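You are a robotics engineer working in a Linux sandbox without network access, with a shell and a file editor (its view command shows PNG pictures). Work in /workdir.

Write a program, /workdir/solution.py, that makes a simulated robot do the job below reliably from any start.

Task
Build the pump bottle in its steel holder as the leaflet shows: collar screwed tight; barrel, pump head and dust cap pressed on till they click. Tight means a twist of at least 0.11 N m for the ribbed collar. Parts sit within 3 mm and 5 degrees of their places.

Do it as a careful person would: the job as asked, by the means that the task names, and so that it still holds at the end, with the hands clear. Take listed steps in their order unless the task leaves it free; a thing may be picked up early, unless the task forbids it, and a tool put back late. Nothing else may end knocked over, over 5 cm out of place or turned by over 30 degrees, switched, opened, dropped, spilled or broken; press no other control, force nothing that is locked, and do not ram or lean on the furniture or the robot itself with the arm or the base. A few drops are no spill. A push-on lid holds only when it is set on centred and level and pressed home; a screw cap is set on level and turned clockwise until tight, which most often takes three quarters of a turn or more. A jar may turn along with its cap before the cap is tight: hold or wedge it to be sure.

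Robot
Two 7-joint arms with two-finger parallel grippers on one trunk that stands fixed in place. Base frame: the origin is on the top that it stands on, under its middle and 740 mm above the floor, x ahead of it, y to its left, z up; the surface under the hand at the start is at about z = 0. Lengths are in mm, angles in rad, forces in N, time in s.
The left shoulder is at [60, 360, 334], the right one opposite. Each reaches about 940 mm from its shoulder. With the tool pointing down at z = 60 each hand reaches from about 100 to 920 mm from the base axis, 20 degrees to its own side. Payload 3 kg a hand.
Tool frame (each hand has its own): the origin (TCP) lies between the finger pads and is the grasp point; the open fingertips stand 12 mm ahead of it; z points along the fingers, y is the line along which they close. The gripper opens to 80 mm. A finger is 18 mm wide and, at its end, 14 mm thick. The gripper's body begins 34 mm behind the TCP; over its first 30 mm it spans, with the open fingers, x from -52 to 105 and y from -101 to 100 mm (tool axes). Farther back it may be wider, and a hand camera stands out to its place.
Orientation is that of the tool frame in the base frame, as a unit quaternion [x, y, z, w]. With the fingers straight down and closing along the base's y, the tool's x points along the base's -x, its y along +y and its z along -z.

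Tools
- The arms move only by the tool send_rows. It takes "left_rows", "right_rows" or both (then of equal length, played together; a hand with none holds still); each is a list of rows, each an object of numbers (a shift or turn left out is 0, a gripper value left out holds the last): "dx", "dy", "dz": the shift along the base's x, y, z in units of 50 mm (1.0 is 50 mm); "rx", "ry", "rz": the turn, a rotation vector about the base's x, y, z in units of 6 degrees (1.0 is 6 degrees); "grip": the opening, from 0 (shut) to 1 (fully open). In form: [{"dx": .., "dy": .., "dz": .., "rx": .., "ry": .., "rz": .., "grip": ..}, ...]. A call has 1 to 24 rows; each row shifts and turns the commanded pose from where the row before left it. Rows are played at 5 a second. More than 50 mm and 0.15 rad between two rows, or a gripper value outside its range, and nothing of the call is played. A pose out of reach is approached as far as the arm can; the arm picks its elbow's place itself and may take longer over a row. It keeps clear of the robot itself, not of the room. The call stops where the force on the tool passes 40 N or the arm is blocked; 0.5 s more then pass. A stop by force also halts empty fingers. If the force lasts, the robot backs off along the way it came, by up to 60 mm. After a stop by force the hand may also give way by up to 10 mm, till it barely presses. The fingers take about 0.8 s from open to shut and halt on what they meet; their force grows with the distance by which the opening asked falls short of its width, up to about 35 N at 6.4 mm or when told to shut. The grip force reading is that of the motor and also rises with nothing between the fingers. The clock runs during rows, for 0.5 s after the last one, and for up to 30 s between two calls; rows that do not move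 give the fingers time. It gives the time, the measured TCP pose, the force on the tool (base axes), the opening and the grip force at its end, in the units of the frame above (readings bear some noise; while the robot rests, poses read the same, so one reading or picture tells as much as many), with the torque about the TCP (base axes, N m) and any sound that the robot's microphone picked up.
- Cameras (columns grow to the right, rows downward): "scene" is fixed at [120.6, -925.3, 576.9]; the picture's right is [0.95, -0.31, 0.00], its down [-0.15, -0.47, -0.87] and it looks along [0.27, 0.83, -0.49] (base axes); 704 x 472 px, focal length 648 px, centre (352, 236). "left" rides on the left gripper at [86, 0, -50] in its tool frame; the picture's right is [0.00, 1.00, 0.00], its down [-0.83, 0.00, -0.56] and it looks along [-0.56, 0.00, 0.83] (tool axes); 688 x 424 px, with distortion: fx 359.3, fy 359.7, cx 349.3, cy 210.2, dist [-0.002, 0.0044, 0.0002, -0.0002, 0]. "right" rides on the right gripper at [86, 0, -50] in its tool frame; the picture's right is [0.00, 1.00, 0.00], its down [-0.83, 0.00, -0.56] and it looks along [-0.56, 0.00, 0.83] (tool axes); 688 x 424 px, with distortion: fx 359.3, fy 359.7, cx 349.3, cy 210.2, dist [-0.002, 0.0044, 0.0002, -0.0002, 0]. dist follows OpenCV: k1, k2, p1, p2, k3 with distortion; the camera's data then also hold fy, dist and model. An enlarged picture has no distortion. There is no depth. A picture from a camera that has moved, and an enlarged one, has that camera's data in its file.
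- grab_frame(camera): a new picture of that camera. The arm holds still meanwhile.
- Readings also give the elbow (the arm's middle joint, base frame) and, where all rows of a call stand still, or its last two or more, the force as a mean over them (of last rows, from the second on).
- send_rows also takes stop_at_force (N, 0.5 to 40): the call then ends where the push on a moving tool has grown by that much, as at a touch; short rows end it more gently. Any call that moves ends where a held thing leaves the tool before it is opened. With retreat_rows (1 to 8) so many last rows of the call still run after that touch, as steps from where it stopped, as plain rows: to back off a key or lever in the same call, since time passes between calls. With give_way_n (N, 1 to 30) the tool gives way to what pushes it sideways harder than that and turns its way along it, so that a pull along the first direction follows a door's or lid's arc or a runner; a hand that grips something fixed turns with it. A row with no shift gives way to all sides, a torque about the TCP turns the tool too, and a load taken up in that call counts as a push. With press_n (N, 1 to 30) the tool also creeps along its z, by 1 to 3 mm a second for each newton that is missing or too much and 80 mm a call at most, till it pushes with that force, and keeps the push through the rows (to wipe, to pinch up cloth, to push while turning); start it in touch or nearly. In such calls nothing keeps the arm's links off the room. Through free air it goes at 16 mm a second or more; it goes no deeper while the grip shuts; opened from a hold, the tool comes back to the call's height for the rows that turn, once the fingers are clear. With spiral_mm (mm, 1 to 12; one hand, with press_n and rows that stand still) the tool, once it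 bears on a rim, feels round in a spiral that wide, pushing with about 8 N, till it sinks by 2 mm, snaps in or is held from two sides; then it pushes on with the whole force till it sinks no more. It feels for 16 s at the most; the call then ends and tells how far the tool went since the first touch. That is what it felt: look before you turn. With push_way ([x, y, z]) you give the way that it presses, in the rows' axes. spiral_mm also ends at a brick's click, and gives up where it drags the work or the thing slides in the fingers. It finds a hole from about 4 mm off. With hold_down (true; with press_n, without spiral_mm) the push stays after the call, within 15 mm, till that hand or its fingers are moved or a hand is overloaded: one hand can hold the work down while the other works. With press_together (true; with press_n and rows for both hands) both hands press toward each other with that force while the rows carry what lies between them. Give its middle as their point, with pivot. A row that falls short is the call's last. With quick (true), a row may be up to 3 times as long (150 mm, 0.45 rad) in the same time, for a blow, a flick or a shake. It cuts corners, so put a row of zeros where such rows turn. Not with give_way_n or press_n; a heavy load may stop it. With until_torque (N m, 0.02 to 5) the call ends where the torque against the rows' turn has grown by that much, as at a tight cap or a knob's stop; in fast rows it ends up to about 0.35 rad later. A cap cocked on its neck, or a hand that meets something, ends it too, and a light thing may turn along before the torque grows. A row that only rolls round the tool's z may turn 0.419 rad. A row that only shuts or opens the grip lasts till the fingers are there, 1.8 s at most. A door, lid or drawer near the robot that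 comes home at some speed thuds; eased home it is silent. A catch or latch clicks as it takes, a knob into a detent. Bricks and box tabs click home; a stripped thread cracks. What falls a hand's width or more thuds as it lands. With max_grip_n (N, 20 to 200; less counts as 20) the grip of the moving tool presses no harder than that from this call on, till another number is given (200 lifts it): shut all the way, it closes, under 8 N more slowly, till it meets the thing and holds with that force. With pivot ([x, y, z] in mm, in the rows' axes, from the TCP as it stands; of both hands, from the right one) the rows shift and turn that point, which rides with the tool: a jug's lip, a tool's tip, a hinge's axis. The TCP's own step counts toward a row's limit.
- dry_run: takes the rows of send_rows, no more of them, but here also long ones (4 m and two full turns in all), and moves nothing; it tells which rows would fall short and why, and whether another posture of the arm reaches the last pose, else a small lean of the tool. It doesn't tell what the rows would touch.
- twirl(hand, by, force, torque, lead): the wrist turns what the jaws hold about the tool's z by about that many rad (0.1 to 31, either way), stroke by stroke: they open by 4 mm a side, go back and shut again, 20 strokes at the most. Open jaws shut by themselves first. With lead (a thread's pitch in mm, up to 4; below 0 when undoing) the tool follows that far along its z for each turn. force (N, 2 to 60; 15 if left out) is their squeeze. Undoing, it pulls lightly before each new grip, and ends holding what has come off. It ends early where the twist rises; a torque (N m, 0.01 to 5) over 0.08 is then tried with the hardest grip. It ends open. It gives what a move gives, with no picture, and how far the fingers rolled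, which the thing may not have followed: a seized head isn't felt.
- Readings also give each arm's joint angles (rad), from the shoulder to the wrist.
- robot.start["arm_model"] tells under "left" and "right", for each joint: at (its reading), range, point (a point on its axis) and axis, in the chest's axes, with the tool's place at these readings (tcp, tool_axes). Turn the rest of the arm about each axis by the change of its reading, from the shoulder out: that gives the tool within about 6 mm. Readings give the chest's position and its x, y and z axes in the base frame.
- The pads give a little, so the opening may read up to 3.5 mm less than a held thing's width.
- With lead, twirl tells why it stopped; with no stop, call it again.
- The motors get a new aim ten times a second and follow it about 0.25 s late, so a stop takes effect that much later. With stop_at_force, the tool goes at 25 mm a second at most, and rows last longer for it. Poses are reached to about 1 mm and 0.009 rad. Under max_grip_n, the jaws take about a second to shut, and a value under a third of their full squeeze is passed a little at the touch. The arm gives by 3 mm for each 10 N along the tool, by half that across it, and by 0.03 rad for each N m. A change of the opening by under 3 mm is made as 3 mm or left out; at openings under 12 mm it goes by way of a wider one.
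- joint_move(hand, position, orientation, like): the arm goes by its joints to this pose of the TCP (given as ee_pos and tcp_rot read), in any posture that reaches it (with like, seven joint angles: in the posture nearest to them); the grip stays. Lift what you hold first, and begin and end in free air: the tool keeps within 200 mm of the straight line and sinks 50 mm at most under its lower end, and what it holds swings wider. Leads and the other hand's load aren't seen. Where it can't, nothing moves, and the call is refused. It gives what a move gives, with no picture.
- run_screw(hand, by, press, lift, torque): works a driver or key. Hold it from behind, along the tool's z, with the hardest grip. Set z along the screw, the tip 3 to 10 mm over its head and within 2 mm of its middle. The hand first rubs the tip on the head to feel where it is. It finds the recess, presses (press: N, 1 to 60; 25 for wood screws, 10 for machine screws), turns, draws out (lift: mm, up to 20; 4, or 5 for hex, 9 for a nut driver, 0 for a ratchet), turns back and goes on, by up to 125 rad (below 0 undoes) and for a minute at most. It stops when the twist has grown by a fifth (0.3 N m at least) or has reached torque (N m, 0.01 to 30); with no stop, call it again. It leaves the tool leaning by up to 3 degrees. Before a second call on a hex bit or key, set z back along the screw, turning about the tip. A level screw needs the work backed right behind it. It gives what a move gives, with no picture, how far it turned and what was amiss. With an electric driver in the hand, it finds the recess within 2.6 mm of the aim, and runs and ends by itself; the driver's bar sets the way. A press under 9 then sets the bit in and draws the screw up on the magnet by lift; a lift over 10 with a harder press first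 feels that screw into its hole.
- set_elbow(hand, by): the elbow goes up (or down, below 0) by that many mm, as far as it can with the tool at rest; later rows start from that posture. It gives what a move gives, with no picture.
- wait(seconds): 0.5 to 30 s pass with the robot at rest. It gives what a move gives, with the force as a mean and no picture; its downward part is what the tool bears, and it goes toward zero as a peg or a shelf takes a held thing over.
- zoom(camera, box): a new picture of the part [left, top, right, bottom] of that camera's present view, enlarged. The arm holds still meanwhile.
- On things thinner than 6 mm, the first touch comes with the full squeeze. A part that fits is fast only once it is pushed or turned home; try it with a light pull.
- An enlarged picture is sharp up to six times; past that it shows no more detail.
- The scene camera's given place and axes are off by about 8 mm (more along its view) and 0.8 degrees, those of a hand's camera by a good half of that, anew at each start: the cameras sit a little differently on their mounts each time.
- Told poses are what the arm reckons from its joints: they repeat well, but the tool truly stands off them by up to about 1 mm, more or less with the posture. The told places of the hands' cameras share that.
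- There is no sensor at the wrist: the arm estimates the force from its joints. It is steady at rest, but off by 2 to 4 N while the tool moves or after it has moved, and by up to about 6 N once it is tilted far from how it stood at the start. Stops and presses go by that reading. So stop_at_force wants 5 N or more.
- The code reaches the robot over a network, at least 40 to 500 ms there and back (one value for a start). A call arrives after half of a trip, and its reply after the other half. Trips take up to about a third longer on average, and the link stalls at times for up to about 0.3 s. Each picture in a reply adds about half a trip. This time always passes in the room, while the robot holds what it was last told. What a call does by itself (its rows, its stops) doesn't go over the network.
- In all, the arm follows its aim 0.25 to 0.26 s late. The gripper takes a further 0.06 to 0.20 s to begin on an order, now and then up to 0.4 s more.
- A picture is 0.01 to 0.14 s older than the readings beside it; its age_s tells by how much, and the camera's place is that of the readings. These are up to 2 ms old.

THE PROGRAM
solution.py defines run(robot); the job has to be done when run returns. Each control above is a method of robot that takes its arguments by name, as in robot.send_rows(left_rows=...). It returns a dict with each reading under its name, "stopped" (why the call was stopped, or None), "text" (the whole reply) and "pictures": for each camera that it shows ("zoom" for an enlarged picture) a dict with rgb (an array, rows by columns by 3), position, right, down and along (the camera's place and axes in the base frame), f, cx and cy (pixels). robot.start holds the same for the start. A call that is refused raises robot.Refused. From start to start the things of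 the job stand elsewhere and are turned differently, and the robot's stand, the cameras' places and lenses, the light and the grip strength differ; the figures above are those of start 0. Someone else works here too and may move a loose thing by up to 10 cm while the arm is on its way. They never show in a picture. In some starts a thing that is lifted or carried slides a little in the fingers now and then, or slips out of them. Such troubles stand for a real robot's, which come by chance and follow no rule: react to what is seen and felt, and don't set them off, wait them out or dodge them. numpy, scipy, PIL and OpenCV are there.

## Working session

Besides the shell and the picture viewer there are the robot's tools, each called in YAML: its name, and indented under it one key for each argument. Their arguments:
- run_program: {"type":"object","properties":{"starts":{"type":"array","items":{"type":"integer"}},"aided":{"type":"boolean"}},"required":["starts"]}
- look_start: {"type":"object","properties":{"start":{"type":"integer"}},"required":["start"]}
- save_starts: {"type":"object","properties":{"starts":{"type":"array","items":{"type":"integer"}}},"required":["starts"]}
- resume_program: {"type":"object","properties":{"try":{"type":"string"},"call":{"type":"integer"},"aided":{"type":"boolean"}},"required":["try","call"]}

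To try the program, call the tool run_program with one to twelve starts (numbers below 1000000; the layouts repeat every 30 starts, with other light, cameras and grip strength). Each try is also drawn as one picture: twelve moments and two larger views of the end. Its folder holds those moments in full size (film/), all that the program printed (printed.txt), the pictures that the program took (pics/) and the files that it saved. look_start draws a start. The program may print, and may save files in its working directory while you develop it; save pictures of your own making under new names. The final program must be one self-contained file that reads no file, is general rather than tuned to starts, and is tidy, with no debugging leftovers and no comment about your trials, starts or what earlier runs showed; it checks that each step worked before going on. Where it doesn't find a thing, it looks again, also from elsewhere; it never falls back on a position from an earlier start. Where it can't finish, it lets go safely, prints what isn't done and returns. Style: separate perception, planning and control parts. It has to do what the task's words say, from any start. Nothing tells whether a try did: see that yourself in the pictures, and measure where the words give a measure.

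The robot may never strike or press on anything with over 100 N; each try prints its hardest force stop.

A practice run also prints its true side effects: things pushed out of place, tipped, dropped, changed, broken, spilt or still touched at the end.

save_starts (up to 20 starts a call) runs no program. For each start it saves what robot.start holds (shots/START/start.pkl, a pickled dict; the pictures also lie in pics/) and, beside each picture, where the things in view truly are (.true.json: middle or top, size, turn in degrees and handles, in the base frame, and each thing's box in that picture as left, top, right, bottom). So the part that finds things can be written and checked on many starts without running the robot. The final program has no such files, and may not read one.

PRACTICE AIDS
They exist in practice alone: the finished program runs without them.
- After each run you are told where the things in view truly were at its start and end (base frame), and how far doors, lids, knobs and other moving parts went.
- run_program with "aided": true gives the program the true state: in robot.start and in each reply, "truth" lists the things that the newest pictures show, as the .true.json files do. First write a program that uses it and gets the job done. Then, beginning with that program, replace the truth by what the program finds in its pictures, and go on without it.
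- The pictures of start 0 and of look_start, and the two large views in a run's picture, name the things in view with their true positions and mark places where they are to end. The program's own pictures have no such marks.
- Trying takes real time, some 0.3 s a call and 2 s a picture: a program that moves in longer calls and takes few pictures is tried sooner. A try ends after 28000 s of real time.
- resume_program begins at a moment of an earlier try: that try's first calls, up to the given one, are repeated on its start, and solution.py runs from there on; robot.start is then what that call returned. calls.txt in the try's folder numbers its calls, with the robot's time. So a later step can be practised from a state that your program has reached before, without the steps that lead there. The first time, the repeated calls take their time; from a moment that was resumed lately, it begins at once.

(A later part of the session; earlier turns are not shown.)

```bash
cd /workdir && sed -n 380,740p src/30_control.py
```

```text
            if seen is not None:
                self.world.things[kind] = seen
                return seen
        raise Setback(f"the {kind.name} is not where it was looked for")

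    def still_there(self, arm, thing):
        """A last look from where the hand is: the pose of a part that has not moved, or None."""
        view = arm.close_up(thing.middle, np.hypot(thing.kind.height / 2, thing.kind.radius) + 4)
        if arm.load is not None:
            view.hidden.append(arm.load.thing(arm.pose).skin())
        if view.sample(view.rgb, thing.skin())[1].mean() < 0.4:
            return thing
        finder = self.finders[thing.kind]
        seen = finder.slide([view], thing, 2.0)
        if seen.score < 0.7 * thing.kind.least_score or np.linalg.norm(seen.base - thing.base) > 3:
            return None
        return seen

    def check_load(self, arm):
        """How the held part sits in the fingers."""
        pose = arm.pose
        held = arm.load.thing(pose)
        low = held.at(0.4 * min(held.kind.hold, held.kind.height))
        view = arm.close_up(low, np.hypot(held.kind.hold / 2, held.kind.radius) + 4)
        x, y, z = pose.axes.T
        finder = self.finders[held.kind]
        seen = finder.refine([view], held, (2.0 * x, 0.6 * y, 3.0 * z), (0.08 * np.cross(y, held.axis),))
        kept = finder.refine([view], held, 0.4 * pose.axes.T)
        if seen.score < 0.7 * held.kind.least_score:
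            raise Setback(f"the {held.kind.name} is not seen in the fingers as it was taken")
        if kept.score < 0.72 * seen.score:
            arm.load = Load.of(seen, pose)


class Builder:
    """Puts the bottle together."""
    ATTEMPTS = 10

    def __init__(self, robot):
        self.link, start = Link(robot), robot.start
        chest, chest_axes = np.array(start["chest position"]), np.array(start["chest axes"])
        chains = {side: Chain(start["arm_model"][side], chest, chest_axes) for side in SIDES}
        feet = [(chain.shoulder + rise * UP, radius)
                for chain in chains.values() for rise, radius in ((90, 80.0), (-274, 100.0))]
        self.world = World([(chest + 600 * UP, 25.0)] + feet)
        self.planners = {side: Planner(self.world, chain) for side, chain in chains.items()}
        self.arms = {side: Arm(self.link, side, planner) for side, planner in self.planners.items()}
        self.left, right = self.arms.values()
        self.left.other, right.other = right, self.left
        self.watch = Watch(self.world, self.arms)
        self.finished, self.faults = 0, []

    def build(self):
        setbacks, troubled = 0, True
        while self.finished < len(STEPS) and setbacks < self.ATTEMPTS:
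            try:
                if troubled:
                    self.take_stock(thorough=setbacks % 3 == 2)
                    troubled = False
                else:
                    self.install(STEPS[self.finished])
                    setbacks = 0
            except (Setback, *TOO_LITTLE_SEEN) as setback:
                print(f"Setback: {setback}.")
                setbacks, troubled = setbacks + 1, True
        self.let_go()
        for arm in self.arms.values():
            with suppress(Setback):
                arm.park()
        self.faults += [f"the {kind.name} is not in place" for kind in STEPS[self.finished:]]
        print("Not done: " + "; ".join(self.faults) + "." if self.faults else "The bottle is built.")

    def let_go(self):
        """Puts down whatever is held, if need be right where it is, and frees the hands."""
        for arm in sorted(self.arms.values(), key=lambda arm: -arm.pose.position[2]):
            with suppress(Setback):
                if arm.load is not None:
                    arm.rise(40)
            with suppress(Setback):
                if arm.load is not None:
                    self.put_down(arm, arm.planner.free_spots(arm.load.kind, arm.pose.position))
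            with suppress(Setback):
                if arm.load is not None:
                    arm.feel(-arm.load.thing(arm.pose).skin()[:, 2].min() * UP, step=4.0, force=8.0)
            with suppress(Setback):
                arm.release(min(arm.opening + 12, FULL_OPENING))
                if arm.pose.position[2] < 200:
                    arm.rise(110)

    def take_stock(self, thorough):
        """Looks at everything anew, and at how far the bottle has got."""
        world = self.world
        self.let_go()
        views, before = self.watch.survey(thorough), world.mounted
        self.watch.inspect_bottle()
        count = len(world.mounted)
        if count < len(before):
            self.watch.find_parts(views, thorough)
        sound = count == 0 or count <= self.finished and world.seat_gap(world.stack[-1]) < SEATED
        self.finished = count if sound else count - 1

    def install(self, kind):
        if kind not in self.world.mounted:
            self.fetch(kind)
            self.set_on(kind)
        if kind is COLLAR:
            self.run_down(force=25, beyond=90)
            self.tighten()
        elif kind.rest:
            self.press_home(kind)
        if self.watch.seat_gap(kind) > SEATED:
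            raise Setback(f"the {kind.name} is not seen in its place")
        self.finished += 1
        print(f"The {kind.name} is in place.")

    # ---- taking parts up and putting them down

    def take_over(self, arm):
        """Makes one arm the one that works."""
        arm.other.park()
        if not arm.calibrated:
            self.watch.calibrate(arm)

    def fetch(self, kind):
        """Ends with the part hanging straight down from the left hand."""
        world, left, shunned = self.world, self.left, None
        if kind not in world.things:
            raise Setback(f"the {kind.name} is not to be seen")
        for _ in range(6):
            self.take_over(left)
            with suppress(NoWay):
                self.watch.locate(left, kind)
            thing = world.things[kind]
            grasp = self.pick(left, thing, left.planner.top_grasps(thing, left.pose, shunned) if thing.lean < 5 else [])
            if grasp is None:
                self.transfer(thing)
                shunned = None
            elif left.opening < kind.width + (-0.2 if kind is HEAD else 1.5):
                return left.rise(25)
            else:
                # The pads are on the head's nozzle, or the part has keeled over.
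                shunned, world.things[kind] = left.pose.yaw, thing
                left.release(grasp.opening)
                left.rise(60)
        raise Setback(f"the {kind.name} cannot be taken from above")

    def pick(self, arm, thing, grasps):
        """Closes the hand on a part by the first grasp that there is a way to."""
        kind = thing.kind
        for grasp in islice(grasps, 16):
            hover = grasp.pose.moved(max(thing.skin()[:, 2].max() + 35 - grasp.pose.position[2], 45) * UP)
            arm.grip(grasp.opening)
            if not arm.travel(hover, [grasp.pose, grasp.pose.moved(130 * UP)]):
                continue
            if self.watch.still_there(arm, thing) is None:
                raise Setback(f"the {kind.name} has moved")
            arm.line_up(hover.position - 16 * UP, 0.8)
            if arm.feel((grasp.pose.position[2] - arm.pose.position[2]) * UP, 4.0, 8.0) > 2.5:
                raise Setback(f"the fingers met something beside the {kind.name}")
            arm.grip(0)
            if not kind.least_width - 4 < arm.opening < kind.girth + 4:
                raise Setback(f"the fingers did not close on the {kind.name}")
            arm.load = Load.of(thing, arm.pose)
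            arm.load.base[1] = arm.load.axis[1] = 0.0
            del self.world.things[kind]
            return grasp
        return None

    def transfer(self, thing):
        """Brings a part to a free spot near the left arm, and stands it up if that can be done."""
        spots = self.left.planner.free_spots(thing.kind, thing.middle)
        for side, righting in choose_carriers(self.planners, thing, spots):
            arm = self.arms[side]
            self.take_over(arm)
            seen = thing if arm is self.left else self.watch.locate(arm, thing.kind)
            options = list(arm.planner.transfers(seen, arm.pose, spots, righting))
            grasp = self.pick(arm, seen, [grasp for grasp, _ in options])
            if grasp is not None:
                arm.rise(30)
                return self.put_down(arm, spots, next(lean for g, lean in options if g is grasp))
        raise Setback(f"the {thing.kind.name} cannot be reached")

    def put_down(self, arm, spots, lean=0.0):
        """Puts the held part on one of the spots; where it meets something early, on another one."""
        kind, retries = arm.load.kind, 2
        for low, spot in product((False, True), spots):
            poses = (pose for pose in islice(arm.planner.landings(arm.load, [spot], arm.pose, lean), 6)
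                     if abs(lean) < 45 or self.left.planner.can_right(arm.load.thing(pose), spots))
            pose = next((pose for pose in poses if arm.travel(pose.moved(50 * UP), [pose], low)), None)
            if pose is None:
                continue
            arm.feel(pose.moved(9 * UP).position - arm.pose.position, step=5.0, force=9.0)
            if arm.feel_down(TCP, pose.position[2]) > 12 and retries:
                retries -= 1
                arm.rise(40)
                continue
            thing = arm.load.thing(pose)
            arm.release(kind.girth + 12)
            self.world.things[kind] = thing if thing.lean > 45 else Thing(kind, np.r_[thing.base[:2], BOARD_TOP])
            self.watch.candidates.pop(kind, None)
            return arm.rise(max(thing.skin()[:, 2].max() + 35 - arm.pose.position[2], 40))
        raise Setback(f"there is no room to put the {kind.name} down")

    # ---- at the bottle

    def set_on(self, kind):
        """Lowers the held part onto the bottle until it rests there, and lets it go."""
        world, arm = self.world, self.left
        below, goal = world.stack[-1], world.seated(kind, loose=True).base
        entry = np.r_[goal[:2], max(thing.at(thing.kind.height)[2] for thing in world.stack) + 3]
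        hover = entry + 50 * UP
        yaws = arm.planner.bottle_yaws(arm.load, goal, arm.pose)
        if not any(arm.travel(arm.load.carrier(hover, yaw), [arm.load.carrier(goal, yaw)]) for yaw in yaws):
            raise Setback("there is no way to the bottle")
        yaw = arm.pose.yaw
        world.reached = max(world.reached, world.mounted + (kind,), key=len)
        for _ in range(3):
            if self.watch.still_there(arm, below) is None:
                raise Setback("the bottle has moved")
            self.watch.check_load(arm)
            arm.move(arm.load.carrier(entry + 20 * UP, yaw), step=12)
            arm.line_up(entry, 0.4, arm.load.base)
            gap = arm.feel_down(arm.load.base, goal[2])
            for search in ({}, {"spiral_mm": 3}):
                if gap > 2.5:
                    arm.press(10, **search)
                    arm.press(2, rows=8)
                    gap = arm.pose.place(arm.load.base)[2] - goal[2]
            if gap <= 2.5:
                placed = arm.pose.place(arm.load.base)
                arm.release(kind.width + 14)
                world.mount(Thing(kind, np.r_[(placed if level_distance(placed, goal) > 1.5 else goal)[:2], goal[2]]))
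                return arm.rise(kind.height - kind.hold + FINGERTIP + 15)
            arm.move(arm.pose.at_height(arm.load.carrier(hover, yaw).position[2]), step=10)
        raise Setback(f"the {kind.name} does not go on")

    def go_over(self, point):
        """Brings the left hand, fingers down, to a point over the bottle."""
        arm = self.left
        if level_distance(arm.pose.position, point) < 5 and abs(arm.pose.tilt) < 5:
            arm.move(Pose(point, arm.pose.yaw), step=12)
        else:
            arm.travel_to_any(Pose(point, arm.pose.yaw + turn) for turn in (0, 60, -60, 120, -120))

    def press_home(self, kind):
        """Presses on the part's top with the shut fingers until it clicks."""
        arm, top = self.left, self.world.seated(kind, loose=True).at(kind.height + FINGERTIP)
        self.go_over(top + 20 * UP)
        arm.grip(0)
        arm.line_up(top + 5 * UP, 0.6)
        gap = arm.feel_down(TCP, top[2] - kind.rest)
        if gap > kind.rest + 3.5:
            raise Setback(f"the {kind.name} stands too high to be pressed")
        for force in (14, 20, 25, 30, 30):
            if "snap" in arm.press(force, rows=8).get("heard", ""):
                arm.press(max(force, 20), rows=5)
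                break
        arm.rise(40)

    def run_down(self, force, beyond):
        """Turns the collar down its thread, and on by `beyond` degrees. Pressing on it keeps the
        bottle from turning along."""
        arm, world = self.left, self.world
        seat, opening = world.seated(COLLAR).base, COLLAR.girth + 14
        left = 360 * (world.things[COLLAR].base[2] - seat[2]) / THREAD_PITCH + beyond
        least, most = arm.planner.widest_arc(seat + COLLAR.hold * UP, opening)
        arm.grip(opening)
        arm.travel_to_any(Pose(seat + (COLLAR.hold + 45) * UP, yaw) for yaw in np.linspace(most, least, 5))
        arm.line_up(seat + (COLLAR.hold + 28) * UP, 0.6)
        for _ in range(16):
            if left < 5:
                break
            arm.move(arm.pose, arm.pose.turned(arm.free_turn(most - arm.pose.yaw)))
            grasp = seat + (COLLAR.hold + 2 + THREAD_PITCH * max(left - beyond, 0) / 360) * UP
            if arm.feel(grasp - arm.pose.position, step=4.0, force=8.0) > 3:
                raise Setback("the fingers met something beside the collar")
            stroke = arm.free_turn(-min(left, arm.pose.yaw - least))
            arm.grip(0)
            arm.press(force)
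            count = int(abs(stroke) / 8) + 1
            arm.play([{"rz": stroke / count / 6}] * count, press_n=force)
            arm.press(2, rows=8)
            arm.grip(opening)
            left += stroke
        arm.rise(50)
        if self.watch.seat_gap(COLLAR) > SEATED:
            raise Setback("the collar has not gone down its thread")

    def tighten(self):
        """Turns the collar while the other hand holds the barrel, until both feel it tight."""
        for hold, turn in plan_tightening(self.planners):
            holder, turner = self.arms[hold.side], self.arms[turn.side]
            turner.park()
            try:
                tight = (self.enter(holder, hold, HOLDING_OPENING, shut=True)
                         and self.enter(turner, turn, COLLAR.girth + 14, shut=False)
                         and self.wind_up(holder, turner))
            finally:
                self.leave(turner, turn, COLLAR.girth + 14)
                self.leave(holder, hold, HOLDING_OPENING)
            if tight:
                return
        self.take_over(self.left)
        self.run_down(force=28, beyond=120)
        self.faults.append("the collar is screwed down, but its twist could not be measured")

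    def enter(self, arm, stance, opening, shut):
        """Brings a hand round the bottle; tells whether it got there."""
        grasp, near, *far = stance.way
        arm.grip(opening)
        try:
            arm.swing(stance.way[-1], stance.posture)
        except Setback:
            return False
        if not arm.can_follow(stance.way[::-1] + ([] if shut else [grasp.turned(-STROKE)])):
            return False
        arm.move(*far[::-1], step=15)
        for pose in (near, grasp):
            if arm.feel(pose.position - arm.pose.position, step=5.0, force=9.0) > 3:
                return False
        if shut:
            arm.grip(0)
        return not shut or abs(arm.opening - BARREL.width) < 3.5

    def leave(self, arm, stance, opening):
        if level_distance(arm.pose.position, stance.way[0].position) < 60:
            arm.grip(opening)
            onward = [pose for pose in stance.way if pose.position[2] > arm.pose.position[2] + 5]
            if onward:
                arm.move(*onward, step=15)
        arm.park()

    def wind_up(self, holder, turner):
        """Turns the collar in small steps until the twist shows in both hands."""
        def twists():
            return np.array([turner.read("torque")[2], -holder.read("torque")[2]])

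        start = turner.pose
        for _ in range(30):
            turner.grip(0)
            rest = np.mean([twists() for _ in range(3) if turner.play([STILL])], 0)
            felt = []
            for _ in range(int(STROKE)):
                turner.play([{"rz": -1 / 6}])
                felt.append(twists() - rest)
                if (felt[-1] > (2 * TIGHT, 3 * TIGHT)).all():
                    return True
            if np.mean(felt[-6:], 0).min() > 1.8 * TIGHT:
                return True
            turner.grip(COLLAR.girth + 14)
            turner.move(start)
        return False


def run(robot):
    Builder(robot).build()
```

```bash
cd /workdir && sed -n 1,400p src/20_planning.py
```

```text
# ======================================================================================
# Planning
# ======================================================================================

CAMERA_PLACE = np.array([86.0, 0.0, -50.0])
CAMERA_AXES = np.array([[0.0, 1.0, 0.0], [-0.8274, 0.0, -0.5615], [-0.5615, 0.0, 0.8274]])
FULL_OPENING = 80.0
FINGERTIP = 12.0
LEAFLET_DEPTH = 220.0       # with its stand
CEILING = 820.0             # a lamp hangs over the table
HOLDING_OPENING = 64.0      # of the hand that comes to hold the barrel
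STROKE = 10.0               # degrees by which the collar is turned at a time while it is held


@dataclass
class Pose:
    """A pose of a hand. Tilt 0 points the fingers straight down and 90 levels them, camera on
    top; roll then leans the hand over one finger; yaw turns the whole about the vertical."""
    position: np.ndarray
    yaw: float
    tilt: float = 0.0
    roll: float = 0.0

    @cached_property
    def axes(self):
        turn = Rotation.from_euler("ZXY", (self.yaw, self.roll, self.tilt), degrees=True)
        return turn.as_matrix() * (-1, 1, -1)

    @classmethod
    def of(cls, position, axes):
        yaw, roll, tilt = Rotation.from_matrix(axes * (-1, 1, -1)).as_euler("ZXY", degrees=True)
        return cls(np.asarray(position, float), yaw, tilt, roll)

    @classmethod
    def looking_at(cls, point, yaw, tilt, distance):
        pose = cls(point, yaw, tilt)
        return pose.moved(-pose.axes @ (distance * CAMERA_AXES[2] + CAMERA_PLACE))

    def place(self, local):
        return self.position + local @ self.axes.T

    def moved(self, shift):
        return replace(self, position=self.position + shift)

    def at_height(self, z):
        return self.moved((z - self.position[2]) * UP)

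    def turned(self, angle):
        return replace(self, yaw=self.yaw + angle)

    def angle_to(self, other):
        return np.degrees(Rotation.from_matrix(other.axes @ self.axes.T).magnitude())

    def toward(self, other, step, angle):
        """Even steps of at most `step` mm and `angle` degrees that end at the other pose."""
        shift = other.position - self.position
        angles = np.array([self.yaw, self.tilt, self.roll])
        turn = np.array([other.yaw, other.tilt, other.roll]) - angles
        count = int(max(np.linalg.norm(shift) / step, np.linalg.norm(turn) / angle) + 0.999) or 1
        return [Pose(self.position + s * shift, *(angles + s * turn))
                for s in np.arange(1, count + 1) / count]


class Load(Thing):
    """A held part, in the axes of the tool."""

    @classmethod
    def of(cls, thing, pose):
        return cls(thing.kind, (thing.base - pose.position) @ pose.axes, thing.axis @ pose.axes)

    def thing(self, pose):
        return Thing(self.kind, pose.place(self.base), pose.axes @ self.axis)

    def carrier(self, base, yaw, lean=0.0):
        """The hand's pose that brings the part's base to a point, leaning by the given angle."""
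        pose = Pose(base, yaw, lean + np.degrees(np.arctan2(self.axis[0], -self.axis[2])))
        return pose.moved(-pose.axes @ self.base)


def box_skin(x, y, z, step):
    """Points on the faces of a box."""
    grid = np.stack(np.meshgrid(*(np.linspace(a, b, int(np.ceil(abs(b - a) / step)) + 1)
                                  for a, b in (x, y, z))), -1).reshape(-1, 3)
    return grid[((grid == grid.min(0)) | (grid == grid.max(0))).any(1)]


def with_margin(points, margin):
    return np.c_[points, np.full(len(points), margin)]


class Hand:
    """The gripper's shape: points in tool axes, each with the room (mm) it wants around it."""
    BODY = np.vstack([
        with_margin(box_skin((-19, 19), (-102, 102), (-45, -34), 9), 2),     # palm
        with_margin(box_skin((-26, 26), (-102, 102), (-104, -45), 11), 3),
        with_margin(box_skin((-53, -26), (-17, 17), (-80, -43), 9), 2),      # plug
        with_margin(box_skin((73, 96), (-22, 22), (-70, -50), 9), 2),        # camera
        with_margin(box_skin((80, 108), (-22, 22), (-85, -62), 9), 2),
        with_margin(box_skin((26, 80), (-10, 10), (-98, -72), 11), 3),
        with_margin(box_skin((-44, 44), (-100, 90), (-155, -106), 16), 6),   # flange
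        with_margin(box_skin((-42, 42), (-42, 42), (-290, -155), 22), 12)])
    PAD = box_skin((-10, 10), (0, 14), (-6, FINGERTIP), 5)
    SHANK = np.vstack([box_skin((-10.5, 10.5), (5, 20), (-18, -6), 7),
                       box_skin((-10.5, 10.5), (8, 28), (-34, -18), 7)])

    # The same roughly, as balls (middle and radius); the first two belong to the wrist.
    BALLS = np.array([(0, 0, -265, 55), (0, 0, -200, 55), (0, -45, -130, 58), (0, 40, -130, 58),
                      (0, -68, -70, 50), (0, 0, -70, 55), (0, 68, -70, 50), (86, 0, -68, 32),
                      (0, -32, -10, 30), (0, 32, -10, 30)], float)

    @classmethod
    def skin(cls, opening):
        finger = np.vstack([cls.PAD, cls.SHANK]) + opening / 2 * Y
        return np.vstack([with_margin(np.vstack([finger, finger * (1, -1, 1)]), 0), cls.BODY])

    @classmethod
    def finger_hulls(cls, opening):
        return [(part + opening / 2 * Y) * (1.1, side, 1.1)
                for part in (cls.PAD, cls.SHANK) for side in (-1, 1)]


class Chain:
    """The joints of one arm."""

    def __init__(self, model, chest, chest_axes):
        self.home, self.limits = np.array(model["at"]), np.array(model["range"])
        self.points = chest + np.array(model["point"]) @ chest_axes
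        self.axes = unit(np.array(model["axis"]) @ chest_axes)
        self.tcp = chest + np.array(model["tcp"]) @ chest_axes
        self.tool = (np.array(model["tool_axes"]) @ chest_axes).T
        self.shoulder = self.points[0]
        self.plain = np.array([self.home[0], 0.2, 0.0, 2.1, 0.0, 0.9, self.limits[6].mean()])
        tcp, tool, _, axes = self.forward(self.plain[None])
        self.ahead, self.senses = bearing(tcp[0] - self.shoulder), np.sign(axes[0, :, 2])
        self.plain_yaw = Pose.of(tcp[0], tool[0]).yaw

    def swing_to(self, pose):
        """How far the plain posture must be turned at the shoulder to face a pose."""
        return wrap(bearing(pose.place(-200 * UP) - self.shoulder) - self.ahead)

    def easy_yaw(self, pose):
        """The yaw at which the wrist is in the middle of its range at a pose's place."""
        return self.plain_yaw + self.swing_to(pose)

    def unwound(self, pose, last_joint=None):
        """The same pose, with a yaw that counts the wrist's turns from the middle of its range:
        for the given angle of the last joint, or else for one that is within that range."""
        yaw = self.easy_yaw(pose)
        if last_joint is not None:
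            yaw += self.senses[6] * np.degrees(last_joint - self.plain[6])
        return replace(pose, yaw=yaw + wrap(pose.yaw - yaw))

    def forward(self, angles):
        """For many postures: the tool's place and axes, and each joint's point and axis."""
        turn, shift = np.tile(np.eye(3), (len(angles), 1, 1)), np.zeros((len(angles), 3))
        points, axes = [], []
        for point, axis, angle in zip(self.points, self.axes, (angles - self.home).T):
            points.append(turn @ point + shift)
            axes.append(turn @ axis)
            turn = turn @ Rotation.from_rotvec(angle[:, None] * axis).as_matrix()
            shift = points[-1] - turn @ point
        return turn @ self.tcp + shift, turn @ self.tool, np.stack(points, 1), np.stack(axes, 1)

    def seeds(self, poses):
        """Plain postures, elbow up, that are turned toward the poses."""
        angles = np.tile(self.plain, (len(poses), 1))
        for row, pose in zip(angles, poses):
            swing = self.swing_to(pose)
            row[0] += self.senses[0] * np.radians(swing)
            row[6] += self.senses[6] * np.radians(wrap(pose.yaw - swing - self.plain_yaw))
        return angles

    def solve(self, poses, angles=None, spare=0.12):
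        """Postures for the poses, `spare` rad clear of the joints' ends, and which ones exist."""
        low, high = self.limits[:, 0] + spare, self.limits[:, 1] - spare
        high[3], low[3] = self.limits[3, 1] - 0.04, 0.6
        angles = np.clip(self.seeds(poses) if angles is None else angles, low, high)
        places, turns = np.array([p.position for p in poses]), np.array([p.axes for p in poses])
        free = np.ones(angles.shape)
        for _ in range(40):
            tcp, tool, points, axes = self.forward(angles)
            error = np.c_[(places - tcp) / 300,
                          Rotation.from_matrix(turns @ tool.transpose(0, 2, 1)).as_rotvec()]
            done = np.abs(error).max(1) < 2e-3
            if done.all():
                break
            slopes = np.concatenate([np.cross(axes, tcp[:, None] - points) / 300, axes], -1)
            free[:] = 1
            for _ in range(2):
                used = slopes * free[..., None]
                gram = used.transpose(0, 2, 1) @ used + 2e-3 * np.eye(6)
                step = (used @ np.linalg.solve(gram, error[..., None]))[..., 0]
                free *= ~(((angles <= low) & (step < 0)) | ((angles >= high) & (step > 0)))
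            step /= np.maximum(np.abs(step).max(1, keepdims=True) / 0.35, 1)
            angles = np.clip(angles + step, low, high)
        return angles, done

    def skin(self, angles):
        """Balls (middle and radius) that cover forearm and wrist in each posture."""
        _, _, points, axes = self.forward(angles)
        elbow, wrist, across = points[:, 3], points[:, 5], axes[:, 5]
        balls = [(elbow + s * (wrist - elbow), 70 if s < 0.6 else 60) for s in (0.2, 0.4, 0.6, 0.8, 1)]
        balls += [(wrist + s * (elbow - wrist) + 85 * across, 50) for s in (0, 0.15, 0.3)]
        return np.stack([with_margin(*ball) for ball in balls], 1)

    def body(self, angles, hand=Hand.BALLS):
        """Balls that cover the whole arm in each posture; the first four sit on the shoulder."""
        tcp, tool, points, axes = self.forward(angles)
        shoulder, elbow = points[:, 1], points[:, 3]
        upper = [(shoulder + aside * axes[:, 1], 65) for aside in (-75, 75)]
        upper += [(shoulder + s * (elbow - shoulder), 70) for s in (0.4, 0.7)]
        upper += [(elbow + aside * axes[:, 3], 65) for aside in (-55, 55)]
        placed = [(tcp + tool @ ball[:3], ball[3]) for ball in hand]
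        upper, placed = (np.stack([with_margin(*ball) for ball in balls], 1) for balls in (upper, placed))
        return np.concatenate([upper, self.skin(angles), placed], 1)

    def pose(self, angles):
        tcp, tool, _, _ = self.forward(angles[None])
        return Pose.of(tcp[0], tool[0])


@dataclass
class World:
    """What is known about the table, and how much room it leaves."""
    columns: list                                   # the robot's feet and trunk: (top, radius)
    board: Board = field(default_factory=lambda: Board(np.zeros(3), Y, np.full(2, np.inf)))
    leaflet: Leaflet = None
    things: dict = field(default_factory=dict)      # by kind
    mounted: tuple = ()                             # the kinds that are on the bottle
    reached: tuple = ()                             # the kinds that have ever been brought there

    @property
    def stack(self):
        return [self.things[kind] for kind in (HOLDER,) + self.mounted]

    @property
    def skyline(self):
        """How high over the board the loose parts reach, any of which may have been moved."""
        return max([PUMP.height] + [thing.skin()[:, 2].max() - BOARD_TOP for kind, thing in self.things.items()
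                                    if kind not in self.mounted])

    def seated(self, kind, loose=False):
        """Where a part belongs; `loose`: where it stands before it is pressed or screwed."""
        stack = self.stack
        below = stack[min(STEPS.index(kind), len(stack) - 1)]
        return Thing(kind, np.r_[below.base[:2], stack[0].base[2] + kind.seat + loose * kind.rest])

    def seat_gap(self, thing):
        """How far a part stands over its seat; infinite if it is not upright on the bottle."""
        offset = thing.base - self.seated(thing.kind).base
        on = thing.lean < 5 and np.hypot(*offset[:2]) < 6 and -2 < offset[2] < thing.kind.rest + 2.5
        return offset[2] if on else np.inf

    def mount(self, top):
        """Notes that a part is the topmost one on the bottle, with all earlier ones under it."""
        under = STEPS[:STEPS.index(top.kind)]
        for kind in under[len(self.mounted):]:
            self.things[kind] = Thing(kind, top.base + (kind.seat - top.kind.seat) * UP)
        self.things[top.kind], self.mounted = top, under + (top.kind,)
        for thing in self.stack[:-1]:
            thing.base = np.r_[top.base[:2], thing.base[2]]

    def headroom(self, skin):
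        """The least height of a skin's points over the table and the board."""
        beside = self.board.outside(skin[..., :3])
        over = np.hypot(np.maximum(beside, 0), np.maximum(skin[..., 2] - BOARD_TOP, 0))
        over += np.minimum(np.maximum(beside, skin[..., 2] - BOARD_TOP), 0)
        return (np.minimum(over, skin[..., 2]) - skin[..., 3]).min(-1)

    def wall_gap(self, points):
        """How far the points are in front of the wall that the leaflet stands against."""
        away = np.cross(self.board.length, UP)
        edge = self.leaflet.foot @ away if self.leaflet else self.board.middle @ away + self.board.half[1]
        return edge + LEAFLET_DEPTH - points @ away

    def leeway(self, skin):
        """The least distance from a skin's points to the room and to the robot's fixed parts."""
        gaps = [np.maximum(np.linalg.norm(skin[..., :2] - top[:2], axis=-1) - radius, skin[..., 2] - top[2])
                for top, radius in self.columns]
        return (np.min(gaps + [self.wall_gap(skin[..., :3]), CEILING - skin[..., 2]], 0) - skin[..., 3]).min(-1)

    def room(self, skin, without=(), robot=True):
        """The least distance from a skin's points to what stands on the table."""
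        points = skin[..., :3]
        low, high = points.reshape(-1, 3).min(0) - 160, points.reshape(-1, 3).max(0) + 160
        gaps = [thing.distance(points) for kind, thing in self.things.items()
                if kind not in without and ((thing.base > low) & (thing.base < high)).all()]
        gaps.append(self.leaflet.distance(points) - 2 if self.leaflet else np.full(points.shape[:-1], np.inf))
        room = (np.min(gaps, 0) - skin[..., 3]).min(-1)
        return np.minimum(room, self.leeway(skin)) if robot else room

    def air(self, skin, without=()):
        """The least distance to the things, and to all that may be on the bottle unseen."""
        gaps = [self.seated(kind, loose=True).distance(skin[..., :3]) - skin[..., 3]
                for kind in self.reached if kind not in without]
        return np.min([self.room(skin, without, robot=False)] + [gap.min(-1) for gap in gaps], 0)


def posed(skin, poses):
    return np.stack([np.c_[pose.place(skin[:, :3]), skin[:, 3]] for pose in poses])


def gap_between(balls, others):
    distance = np.linalg.norm(balls[..., :, None, :3] - others[..., None, :, :3], axis=-1)
    return (distance - balls[..., :, None, 3] - others[..., None, :, 3]).min((-1, -2))


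def between_postures(corners, step):
    """Postures at most `step` rad apart that lead from the first of the corners through the others."""
    return np.vstack([np.linspace(a, b, int(np.abs(b - a).max() / step) + 2)[1:]
                      for a, b in zip(corners, corners[1:])])


@dataclass
class Grasp:
    pose: Pose
    opening: float
    merit: float


class Planner:
    """Chooses poses and paths for one arm that are within its reach and clear of the world."""

    def __init__(self, world, chain):
        self.world, self.chain = world, chain

    def strain(self, poses):
        """How awkward each pose is for the elbow, and how cramped for wrist and forearm; infinite
        if the arm cannot take it with these clear."""
        if not poses:
            return np.zeros(0)
        angles, found = self.chain.solve(poses)
        links, elbow = self.chain.skin(angles), angles[:, 3]
        found &= (elbow > 0.85) & (self.world.room(links) > 0) & (self.world.headroom(links) > 0)
        strain = (20 * np.maximum(1.3 - elbow, 0) + 50 * np.maximum(elbow - 2.7, 0)
                  + 0.4 * np.maximum(70 - self.world.leeway(links), 0))
        return np.where(found, strain, np.inf)

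    def reachable(self, poses):
        return np.isfinite(self.strain(poses))

    def at_ease(self, pose):
        """The pose moved toward or away from the shoulder to where the hand turns freely."""
        offset = (pose.position - self.chain.shoulder) * (1, 1, 0)
        distance = np.linalg.norm(offset)
        return pose.moved((np.clip(distance, 350, 500) - distance) * unit(offset))

    def turn(self, start, goal):
        """By how many degrees the hand has to turn, given how far the wrist goes."""
        return self.chain.unwound(goal).yaw - start.yaw

    def routes(self, start, goal, opening, load=None, low=False):
        """Ways to a goal: up, across and down. The hand turns on the straight way across, or else
        between two places where it is at ease. Unless `low`, it crosses higher than any loose part."""
        world, skin, without = self.world, Hand.skin(opening), ()
        if load is not None:
            skin, without = np.vstack([skin, with_margin(load.skin(), 0)]), (load.kind,)
        leeway = min(world.leeway(posed(skin, [start, goal])).min(), 15) - 2

        def lowest(end, eased, heights):
            for z in heights:
                a, b = (pose.at_height(max(z, pose.position[2])) for pose in (start, end))
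                way = [a, self.at_ease(a), self.at_ease(b), b] if eased else [a, b]
                swept = posed(skin, [a] + [pose for p, q in zip(way, way[1:]) for pose in p.toward(q, 20, 10)])
                if (world.headroom(swept).min() > (10 if low else world.skyline + 10)
                        and world.leeway(swept).min() > leeway and world.air(swept, without).min() > 14):
                    return z, way + [end]
            return np.inf, None

        if not self.reachable([goal])[0]:
            return
        turn, heights = self.turn(start, goal), np.arange(min(start.position[2], goal.position[2]), 480, 20)
        uneasy = any(level_distance(self.at_ease(pose).position, pose.position) > 20 for pose in (start, goal))
        for turn in (turn, turn - np.copysign(360, turn))[:1 + (abs(turn) > 150)]:
            end, tried = replace(goal, yaw=start.yaw + turn), {}
            for eased in (False, True) * 2 if uneasy else (False,) * 2:
                z, way = lowest(end, eased, heights[heights > tried.get(eased, -np.inf)])
                tried[eased] = z + 90
                if way is not None and self.chain.solve(way[1:])[1].all() and (
                        z <= start.position[2] or self.chain.solve(way[:1])[1].all()):
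                    yield way

    def joint_paths(self, angles, posture, others, load=None):
        """Ways by the joints to a posture, straight or through a third one, that keep the arm
        clear of the room and of the balls `others`; the shortest first."""
        world, chain, hand, without = self.world, self.chain, Hand.BALLS, ()
        if load is not None:
            hand, without = np.vstack([hand, with_margin(load.skin()[::4], 5)]), (load.kind,)

        def gaps(postures):
            body = chain.body(postures, hand)
            limbs, fist = body[:, 6:], body[:, -len(hand):]
            spread = np.linalg.norm((body[..., :3] - chain.shoulder)[..., :2], axis=-1) + body[..., 3]
            return np.c_[world.headroom(limbs) - world.skyline, world.air(limbs, without), world.leeway(limbs),
                         gap_between(body, others), gap_between(fist, body[:, :4]), 760 - spread.max(1)]

        random, mixes = np.random.default_rng(0), (0, 0.5, 1)
        vias = angles + random.choice(mixes, (200, 7)) * (posture - angles)
```

```bash
cd /workdir && sed -n 400,690p src/20_planning.py; cat dev/t_348.py; cat dev/t_342.py; cat dev/P.py
```

```text
        vias = angles + random.choice(mixes, (200, 7)) * (posture - angles)
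        vias += random.normal(size=vias.shape) * (0.3, 0.4, 0.3, 0.4, 0.2, 0.5, 0.2)
        vias = np.clip(vias, chain.limits[:, 0] + 0.15, chain.limits[:, 1] - 0.15)
        lengths = np.linalg.norm(vias - angles, axis=1) + np.linalg.norm(vias - posture, axis=1)
        least = np.minimum(gaps(np.array([angles, posture])).min(0) - 4, 25)
        for corners in [[angles, posture]] + [[angles, via, posture] for via in vias[np.argsort(lengths)]]:
            if (gaps(between_postures(corners, 0.08)) > least).all():
                yield between_postures(corners, 0.8)

    def viewpoints(self, point, start, opening, earlier=(), subject=()):
        """Poses from which the camera sees a point well, from another side than `earlier` ones."""
        poses = [Pose.looking_at(point, start.yaw + turn, tilt, distance)
                 for turn in range(-180, 180, 30) for tilt in (0, -15, 20, 35)
                 for distance in (175, 225, 290, 370)]
        cost = np.array([np.linalg.norm(pose.position - start.position) / 8
                         + np.linalg.norm(pose.position - point) / 4
                         + abs(self.turn(start, pose)) / 6 + abs(pose.tilt) / 2 for pose in poses])
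        sights = np.array([pose.place(CAMERA_PLACE) - point for pose in poses])
        for pose in earlier:
            cost += 4 * np.maximum(42 - angle_between(sights, pose.place(CAMERA_PLACE) - point), 0)
        rays = point + unit(sights)[:, None] * np.arange(20, 170, 12)[:, None]
        for kind, thing in self.world.things.items():
            if kind not in subject:
                cost += 6 * np.clip(15 - thing.distance(rays).min(1), 0, 25)
        cost += 4 * self.strain(poses)
        world, skin = self.world, Hand.skin(opening)
        for k in np.argsort(cost)[:np.isfinite(cost).sum()]:
            there = posed(skin, [poses[k]])[0]
            if min(world.air(there), world.leeway(there)) > 18 and world.headroom(there) > world.skyline + 12:
                yield poses[k]

    def clearance(self, pose, opening, thing):
        """The room that a hand has on its way straight down to a part that it is to hold."""
        swept = posed(Hand.skin(opening), [pose.moved(rise * UP) for rise in (0, 10, 24, 45, 80)])
        if self.world.headroom(swept[0]) < 1.8 or thing.distance(swept[:3, :, :3]).min() < 1.8:
            return -1.0
        return self.world.room(swept, (thing.kind,)).min()

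    def rate(self, poses, thing):
        """The grasps that are possible at the poses, with as wide an opening as there is room for."""
        grasps = []
        strains = np.maximum(self.strain(poses), self.strain([pose.moved(130 * UP) for pose in poses]))
        for pose, strain in zip(poses, strains):
            for play in (7.0, 4.5, 2.5) if np.isfinite(strain) else ():
                opening = thing.kind.girth + 2 * play
                room = self.clearance(pose, opening, thing)
                if room > min(play, 4.0) - 1.5:
                    grasps.append(Grasp(pose, opening, min(room, 12.0) + 2 * play - strain))
                    break
        return grasps

    def top_grasps(self, thing, start, shunned=None):
        """Grasps straight from above for an upright part, the best first. Given a `shunned` yaw,
        only those that close across it."""
        yaws = [yaw for yaw in start.yaw + np.arange(-180, 180, 10)
                if shunned is None or abs((yaw - shunned) % 180 - 90) < 16]
        grasps = self.rate([Pose(thing.at(thing.kind.hold), yaw) for yaw in yaws], thing)
        return sorted(grasps, key=lambda g: abs(self.turn(start, g.pose)) / 40 - g.merit)

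    def slanted_grasps(self, thing, start):
        """Grasps for a part that leans, lies or stands out of the way, each with the lean that
        the part has in that hand's upright plane."""
        kind = thing.kind
        if 8 < thing.lean < 172:
            sides = [(bearing(thing.axis), thing.lean), (bearing(thing.axis) + 180, -thing.lean)]
        else:
            sides = [(start.yaw + turn, sign * 180 * (thing.lean > 90))
                     for turn in range(-180, 180, 20) for sign in ((1, -1) if thing.lean > 90 else (1,))]
        step, rolls = (5 if len(sides) == 2 else 10), (0,)
        if abs(thing.lean - 90) < 8:
            rolls = (0, -10, 10, -18, 18)
        poses, leans = [], {}
        for (yaw, lean), tilt, roll in product(sides, range(-40, 61, step), rolls):
            pose = Pose(thing.at(kind.waist), yaw, tilt, roll)
            for back in (0, 2, 4, 6, 8, 10):
                drawn = pose.moved(-back * pose.axes[:, 2])
                skin = posed(Hand.skin(kind.girth + 9), [drawn])
                if self.world.headroom(skin)[0] > 2.5 and thing.distance(skin[0, :, :3]).min() > 2.5:
                    poses.append(drawn)
                    leans[id(drawn)] = lean
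                    break
        return [(grasp, leans[id(grasp.pose)]) for grasp in self.rate(poses, thing)]

    def free_spots(self, kind, near):
        """Places on the board where a part may be put down, the best first."""
        world = self.world
        spots = table_grid(20.0).reshape(-1, 3)
        spots = spots[world.board.outside(spots) < -kind.radius - 20]
        room = world.room(with_margin(spots + 10 * UP, kind.radius)[:, None], (kind,))
        reach = np.linalg.norm((spots - self.chain.shoulder)[:, :2], axis=1)
        holder = np.linalg.norm(spots - world.things[HOLDER].base, axis=1)
        merit = (np.minimum(room, 60) + np.minimum(holder, 140) / 3 - np.linalg.norm(spots - near, axis=1) / 30
                 - np.maximum(np.abs(reach - 550) - 130, 0))
        chosen = []
        for k in np.argsort(-merit):
            if room[k] > 18 and all(level_distance(spots[k], spot) > 45 for spot in chosen):
                chosen.append(spots[k])
        return chosen[:8]

    def landings(self, load, spots, start, lean=0.0):
        """Poses that put a held part down on one of the spots with the given lean."""
        kind = load.kind
        for spot in spots:
            poses = []
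            for turn in range(-180, 180, 20):
                pose = load.carrier(spot, start.yaw + turn, lean)
                thing = load.thing(pose)
                lowest = thing.base[2] - kind.depth(thing.axis)
                poses.append(pose.moved(np.r_[(spot - thing.middle)[:2], spot[2] - lowest]))
            poses.sort(key=lambda pose: abs(self.turn(start, pose)))
            for pose, within in zip(poses, self.reachable(poses)):
                if within and self.clearance(pose, kind.girth + 12, load.thing(pose)) > 8:
                    yield pose

    def transfers(self, thing, start, spots, righting=True):
        """Ways to bring a part to a free spot, as a grasp and the lean to put it down with.
        With `righting` it is stood up; one that is upside down is laid on its side first."""
        kind, options = thing.kind, []
        slack = 0.5 * np.degrees(np.arctan2(kind.footing, kind.height / 2))
        for grasp, lean in self.slanted_grasps(thing, start):
            load = Load.of(thing, grasp.pose)
            goal = np.copysign(90, lean) * (abs(lean) > 135) if righting else lean
            for left in np.arange(0, slack + 0.1, 4.0) * np.sign(lean):
                pose = load.carrier(np.zeros(3), 0.0, goal + left)
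                floor = -kind.depth(load.thing(pose).axis)
                skin = posed(Hand.skin(kind.girth + 12), [pose])[0]
                if (skin[:, 2] - skin[:, 3]).min() - floor > 2.5 and abs(pose.tilt) < 66:
                    cost = (abs(left) + max(abs(pose.tilt), abs(grasp.pose.tilt)) / 5
                            + abs(grasp.pose.roll) / 2 - grasp.merit)
                    options.append((cost, grasp, load, goal + left))
                    break
        tried = []
        for _, grasp, load, lean in sorted(options, key=lambda option: option[0]):
            if len(tried) < 16 and all(grasp.pose.angle_to(pose) > 2 * len(tried) + 4 for pose in tried):
                tried.append(grasp.pose)
                if next(self.landings(load, spots, grasp.pose, lean), None) is not None:
                    yield grasp, lean

    def can_right(self, thing, spots):
        return next(self.transfers(thing, Pose(thing.base, 0.0), spots), None) is not None

    def bottle_yaws(self, load, goal, start):
        """The yaws at which the hand has room to bring its load onto the bottle, nearest first."""
        poses = sorted((load.carrier(goal, start.yaw + turn) for turn in range(-180, 180, 30)),
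                       key=lambda pose: abs(self.turn(start, pose)))
        rooms = self.world.room(posed(Hand.skin(load.kind.girth + 14), poses),
                                (HOLDER,) + self.world.mounted)
        return [pose.yaw for pose, good in zip(poses, self.reachable(poses) & (rooms > 6)) if good]

    def widest_arc(self, point, opening):
        """The least and the greatest yaw of the longest turn that the hand has room for on the bottle."""
        yaws = self.chain.easy_yaw(Pose(point, 0.0)) + np.arange(-140, 141, 5)
        rooms = self.world.room(posed(Hand.skin(opening), [Pose(point, yaw) for yaw in yaws]),
                                (HOLDER,) + self.world.mounted)
        free = np.flatnonzero(rooms > min(rooms.max() - 6, 9))
        return yaws[max(np.split(free, np.flatnonzero(np.diff(free) > 1) + 1), key=len)[[0, -1]]]

    def lookouts(self, start, height):
        """Poses high over the table that are near to where the hand is, the nearest first."""
        above = start.at_height(max(height, start.position[2]))
        poses = [above] + [replace(above.moved(distance * heading(angle)), tilt=0.0, roll=0.0)
                           for distance in (80, 180) for angle in range(0, 360, 45)]
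        return [above] + [pose for pose, within in zip(poses[1:], self.reachable(poses[1:])) if within]

    def parking(self):
        """Where the hand waits, high up and turned away from the board."""
        angle = 0.0 if self.chain.shoulder[1] > 0 else -125.0
        return Pose(self.chain.shoulder + (370 if angle == 0 else 480) * heading(angle), angle).at_height(420.0)

    def postures(self, way):
        """Postures, plain and twisted, that can follow a way: for each the room that it leaves
        and its angles at both ends."""
        world, limits = self.world, self.chain.limits
        spread = np.array([0.9, 0.7, 1.2, 0.5, 2.7, 1.5, 3.0])
        angles = self.chain.seeds(way[:1]) + spread * np.random.default_rng(0).uniform(-1, 1, (60, 7))
        angles = np.vstack([self.chain.seeds(way[:1]), angles])
        merit, first = np.full(len(angles), 20.0), None
        for pose in way:
            before = angles
            angles, found = self.chain.solve([pose] * len(angles), angles)
            if first is None:
                first = angles
            else:
                found &= np.abs(angles - before).max(1) < 0.7
            links = self.chain.skin(angles)
            spare = np.minimum(angles - limits[:, 0], limits[:, 1] - angles) + 0.15 * np.eye(7)[3]
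            gap = np.minimum(world.room(links), world.headroom(links) + 5)
            merit = np.minimum(merit, np.where(found, np.minimum(gap, 60 * spare.min(1)), -1))
            merit, first, angles = (values[merit > 2] for values in (merit, first, angles))
            if not len(merit):
                return []
        merit -= 8 * np.abs(angles[:, 2]) + np.abs(angles[:, 4])
        distinct = []
        for k in np.argsort(-merit):
            if all(np.abs(first[k] - first[other]).max() > 0.3 for other in distinct):
                distinct.append(k)
        return [(merit[k], first[k], angles[k]) for k in distinct]

    def stances(self, side, way, checked, room, shares):
        """The stances for a way, given all the poses that must be in reach on it, the room that
        the hand has, and the shares of the way at which the other arm is near."""
        stances = []
        for merit, near, far in self.postures(checked):
            body = self.chain.body(near + np.outer(shares, far - near))
            links, fist = (balls.reshape(-1, 4) for balls in np.split(body, [2 - len(Hand.BALLS)], axis=1))
            stances.append(Stance(side, way, far, merit + min(room, 15), links, fist))
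        return stances


def side_holds(world):
    """Ways out from the grasps round the barrel, each with the room that it leaves."""
    for yaw, (tilt, height) in product(range(-180, 180, 15), ((-70, 57), (88, 45), (70, 28))):
        outward = heading(yaw) * np.sign(tilt)
        pose = Pose(world.things[BARREL].at(height) + 6 * outward, yaw, tilt)
        back = pose.moved(10 * outward + 25 * UP)
        way = [pose] + [back.moved(rise * UP) for rise in (0, 70, 140, 210, 280)]
        swept = posed(Hand.skin(HOLDING_OPENING), way)
        room = min(world.room(swept, world.mounted).min(), world.room(posed(Hand.BODY, way)).min() + 3)
        if room > 4 and world.headroom(swept).min() > 2:
            yield way, room


def collar_grasps(world, tilts):
    """Ways out from the grasps on the collar, each with the room that it leaves and the points
    that the hand sweeps in a stroke."""
    for yaw, tilt in product(np.arange(-180, 180, 15) + STROKE / 2, tilts):
        pose = Pose(world.things[COLLAR].at(COLLAR.hold + 3), yaw, tilt)
        way = [pose.moved(rise * UP - back * pose.axes[:, 2]) for back, rise in ((0, 0), (25, 0), (80, 0), (140, 20))]
        skin = Hand.skin(COLLAR.girth + 14)[::2]
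        hand = posed(skin, [pose.turned(-STROKE * share) for share in (1, 0.5, 0)]).reshape(-1, 4)
        room = min(world.room(hand, world.mounted), world.room(posed(skin, way), world.mounted).min())
        if room > 4:
            yield way, room, hand


def choose_carriers(planners, thing, spots):
    """Which arms can bring a part to a free spot, and whether upright; the best way first."""
    for righting in (True, False):
        options = []
        for side, planner in planners.items():
            for grasp, _ in islice(planner.transfers(thing, Pose(thing.base, 0.0), spots, righting), 1):
                awkward = abs(grasp.pose.tilt) / 3 * (thing.lean < 45) + abs(grasp.pose.roll) / 3
                options.append((awkward + 3 * (side != "left") - grasp.merit, side))
        yield from ((side, righting) for _, side in sorted(options))


@dataclass
class Stance:
    """How one arm comes to the bottle: a way from the grasp outward, its posture out there, and
    the balls that cover the arm (`links`) and the hand (`fist`) where the other arm is near."""
    side: str
    way: list
    posture: np.ndarray
    merit: float
    links: np.ndarray
    fist: np.ndarray

    def gap_to(self, other):
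        return min(gap_between(self.links, np.vstack([other.links, other.fist])), gap_between(self.fist, other.links))


def plan_tightening(planners):
    """Pairs of stances in which one arm holds the barrel while the other turns the collar by
    a stroke: the roomiest with the turning hand upright, then with it slanted."""
    world = planners["left"].world
    holds = [(cKDTree(posed(Hand.skin(HOLDING_OPENING), way[:1])[0, :, :3]),
              {side: planner.stances(side, way, way, room, [0])[:10] for side, planner in planners.items()})
             for way, room in side_holds(world)]
    for tilts, least in (((0,), 6), ((-65, -45, 45, 65), 3)):
        turns = [(hand, {side: planner.stances(side, way, [way[0].turned(-STROKE)] + way, room, [0, 0.5, 1])[:3]
                         for side, planner in planners.items()})
                 for way, room, hand in collar_grasps(world, tilts)]
        plans = []
        for tree, holders in holds:
            options = []
            for hand, turners in turns:
                pairs = [pair for one, other in permutations(planners)
                         for pair in product(holders[one], turners[other])]
                gap = (tree.query(hand[:, :3], distance_upper_bound=40)[0] - hand[:, 3]).min() if pairs else 0
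                for holder, turner in pairs if gap > least else ():
                    arms = holder.gap_to(turner)
                    merit = holder.merit + turner.merit + min(gap, 13) + min(arms, 45) / 3
                    if arms > 20:
                        options.append((merit + 3 * (turner.side == "left"), holder, turner))
            plans += sorted(options, key=lambda option: -option[0])[:1]
        yield from (plan[1:] for plan in sorted(plans, key=lambda plan: -plan[0])[:3])
from P import *
D='../runs/048_start348/pics/%03d_zoom.png'
b=Board(np.array([387,-170,9.]),Y,np.array([278,135.]))
import os
if os.path.exists('/tmp/m348.pkl'): m=Mount(**pickle.load(open('/tmp/m348.pkl','rb')))
else:
    m=Mount(); n=lambda f:int(f.split('/')[-1].split('_')[0])
    L=[f for f in sorted(glob.glob('../runs/048_start348/pics/*_left.png'),key=n) if n(f)>0][:7]; Z=sorted(glob.glob('../runs/048_start348/pics/*_zoom.png'),key=n)[:4]
    vs=[view_of(f,m,80,b) for f in L]; calibrate(m,vs); zs=[view_of(f,m,80,b) for f in Z]; m.grey=learn_grey_from_wood(zs)
    print(calibrate_on(m,vs+zs,Finder(HOLDER),Thing(HOLDER,np.array([377,-140,9.]))).base,m.shift); pickle.dump(vars(m),open('/tmp/m348.pkl','wb'))
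V=lambda n,o=54:view_of(D%n,m,o,b)
if __name__=='__main__':
    F=Finder(PISTON); vs=[V(n) for n in (97,101,108,211,214)]
    ax=unit([-0.4,0,0.92]); t=F.tumble(vs,Thing(PISTON,np.array([248,-193,15.])-7.5*ax,ax),3,0.2); print(t.middle,t.axis,t.lean,t.score)
    cv2.imwrite('/tmp/m.png',np.vstack([np.hstack([vs[1].rgb[:,:,::-1],draw(vs[1],[t])]),np.hstack([vs[4].rgb[:,:,::-1],draw(vs[4],[t])])]))
from P import *
D='../runs/048_start342/pics/%03d_zoom.png'
b=Board(np.array([337,-270,9.]),Y,np.array([278,135.]))
m=Mount(); V=lambda n,o=80:view_of(D%n,m,o,b)
vs=[V(n) for n in (356,359,363,366)]
for n in (356,359,363,366,369,372,379,437,440,445,523,526,531,586,589,594,649,652,657):
    p=pose_of_pic(load_pic(D%n)); print(n,p.position.round(),'%.0f %.0f'%(p.yaw,p.tilt),end=' | ')
print()
m.grey=learn_grey_from_wood(vs)
H=Finder(HOLDER); h=Thing(HOLDER,np.array([272.5,-276,9.]))
for v in vs: print(v.sample(v.rgb,h.skin())[1].mean().round(2),end=' ')
r=calibrate_on(m,vs,H,h); print('holder',r.base,r.score,m.shift,np.degrees(m.turn))
F=Finder(COLLAR); c=Thing(COLLAR,np.array([314,-445,9.]))
for a,bb,s in ((369,372,379),(437,440,445),(523,526,531),(586,589,594)):
    t=F.pinpoint([V(a),V(bb)],c,9.0); u=F.slide([V(s,54)],t,2.0); print(t.base,round(t.score,2),'still',u.base-t.base,round(u.score,2))
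import sys,pickle,glob,time
src=''.join(open('/workdir/src/'+f).read() for f in sorted(__import__('os').listdir('/workdir/src')) if f.endswith('.py'))
import types
M=types.ModuleType('sol'); sys.modules['sol']=M; open('/tmp/sol_cat.py','w').write(src); exec(compile(src,'/tmp/sol_cat.py','exec'),M.__dict__)
globals().update({k:v for k,v in M.__dict__.items() if not k.startswith('__')})
np.set_printoptions(precision=2,suppress=True,linewidth=200)
NAMES={'steel bottle holder':HOLDER,'bottle foot':FOOT,'piston':PISTON,'frosted barrel':BARREL,'pump':PUMP,'ribbed collar':COLLAR,'pump head':HEAD,'dust cap':CAP}
def fingers(state,h):
    P=np.array(state[h+'_ee_pos']); Q=Rotation.from_quat(state[h+'_tcp_rot']).as_matrix(); o=state[h+'_opening']/2; out=[]
    for s in(-1,1):
        out.append(np.array([[x,s*(o+y),z] for x in(-11,11) for y in(-1,16) for z in(-7,14)])@Q.T+P)
        out.append(np.array([[x,s*(o+y),z] for x in(-12,12) for y,z in((6,0),(17,0),(10,-34),(30,-34),(30,-20))])@Q.T+P)
    return out
def draw(view,things,s=1,fd={}):
    im=cv2.resize(view.rgb[:,:,::-1],None,fx=s,fy=s,interpolation=cv2.INTER_CUBIC)
    for t in things:
        F=fd.get(t.kind) or fd.setdefault(t.kind,Finder(t.kind))
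        u,v,d,w=F.fine.trace(view,t.base[None],t.axis[None])
        for a,b,c in zip(u[0],v[0],w[0]):
            if c>0 and abs(a)<5000 and abs(b)<5000: cv2.circle(im,(int(((a+.5)*s-.5)*4),int(((b+.5)*s-.5)*4)),3,(0,255,0),-1,cv2.LINE_AA,2)
    return im
import json
def load_pic(png):
    j=json.load(open(png[:-4]+'.json')); j['rgb']=cv2.imread(png)[:,:,::-1].copy(); return j
def pose_of_pic(p):
    A=np.array([p['right'],p['down'],p['along']]); u,_,v=np.linalg.svd(A); A=u@v
    axes=A.T@CAMERA_AXES
    u,_,v=np.linalg.svd(axes); axes=u@v
    return Pose.of(np.array(p['position'])-axes@CAMERA_PLACE,axes)
def view_of(png,m,opening=80,board=None):
    p=load_pic(png); P=pose_of_pic(p)
    return View(p,m,[P.place(h) for h in Hand.finger_hulls(opening)],board)
```

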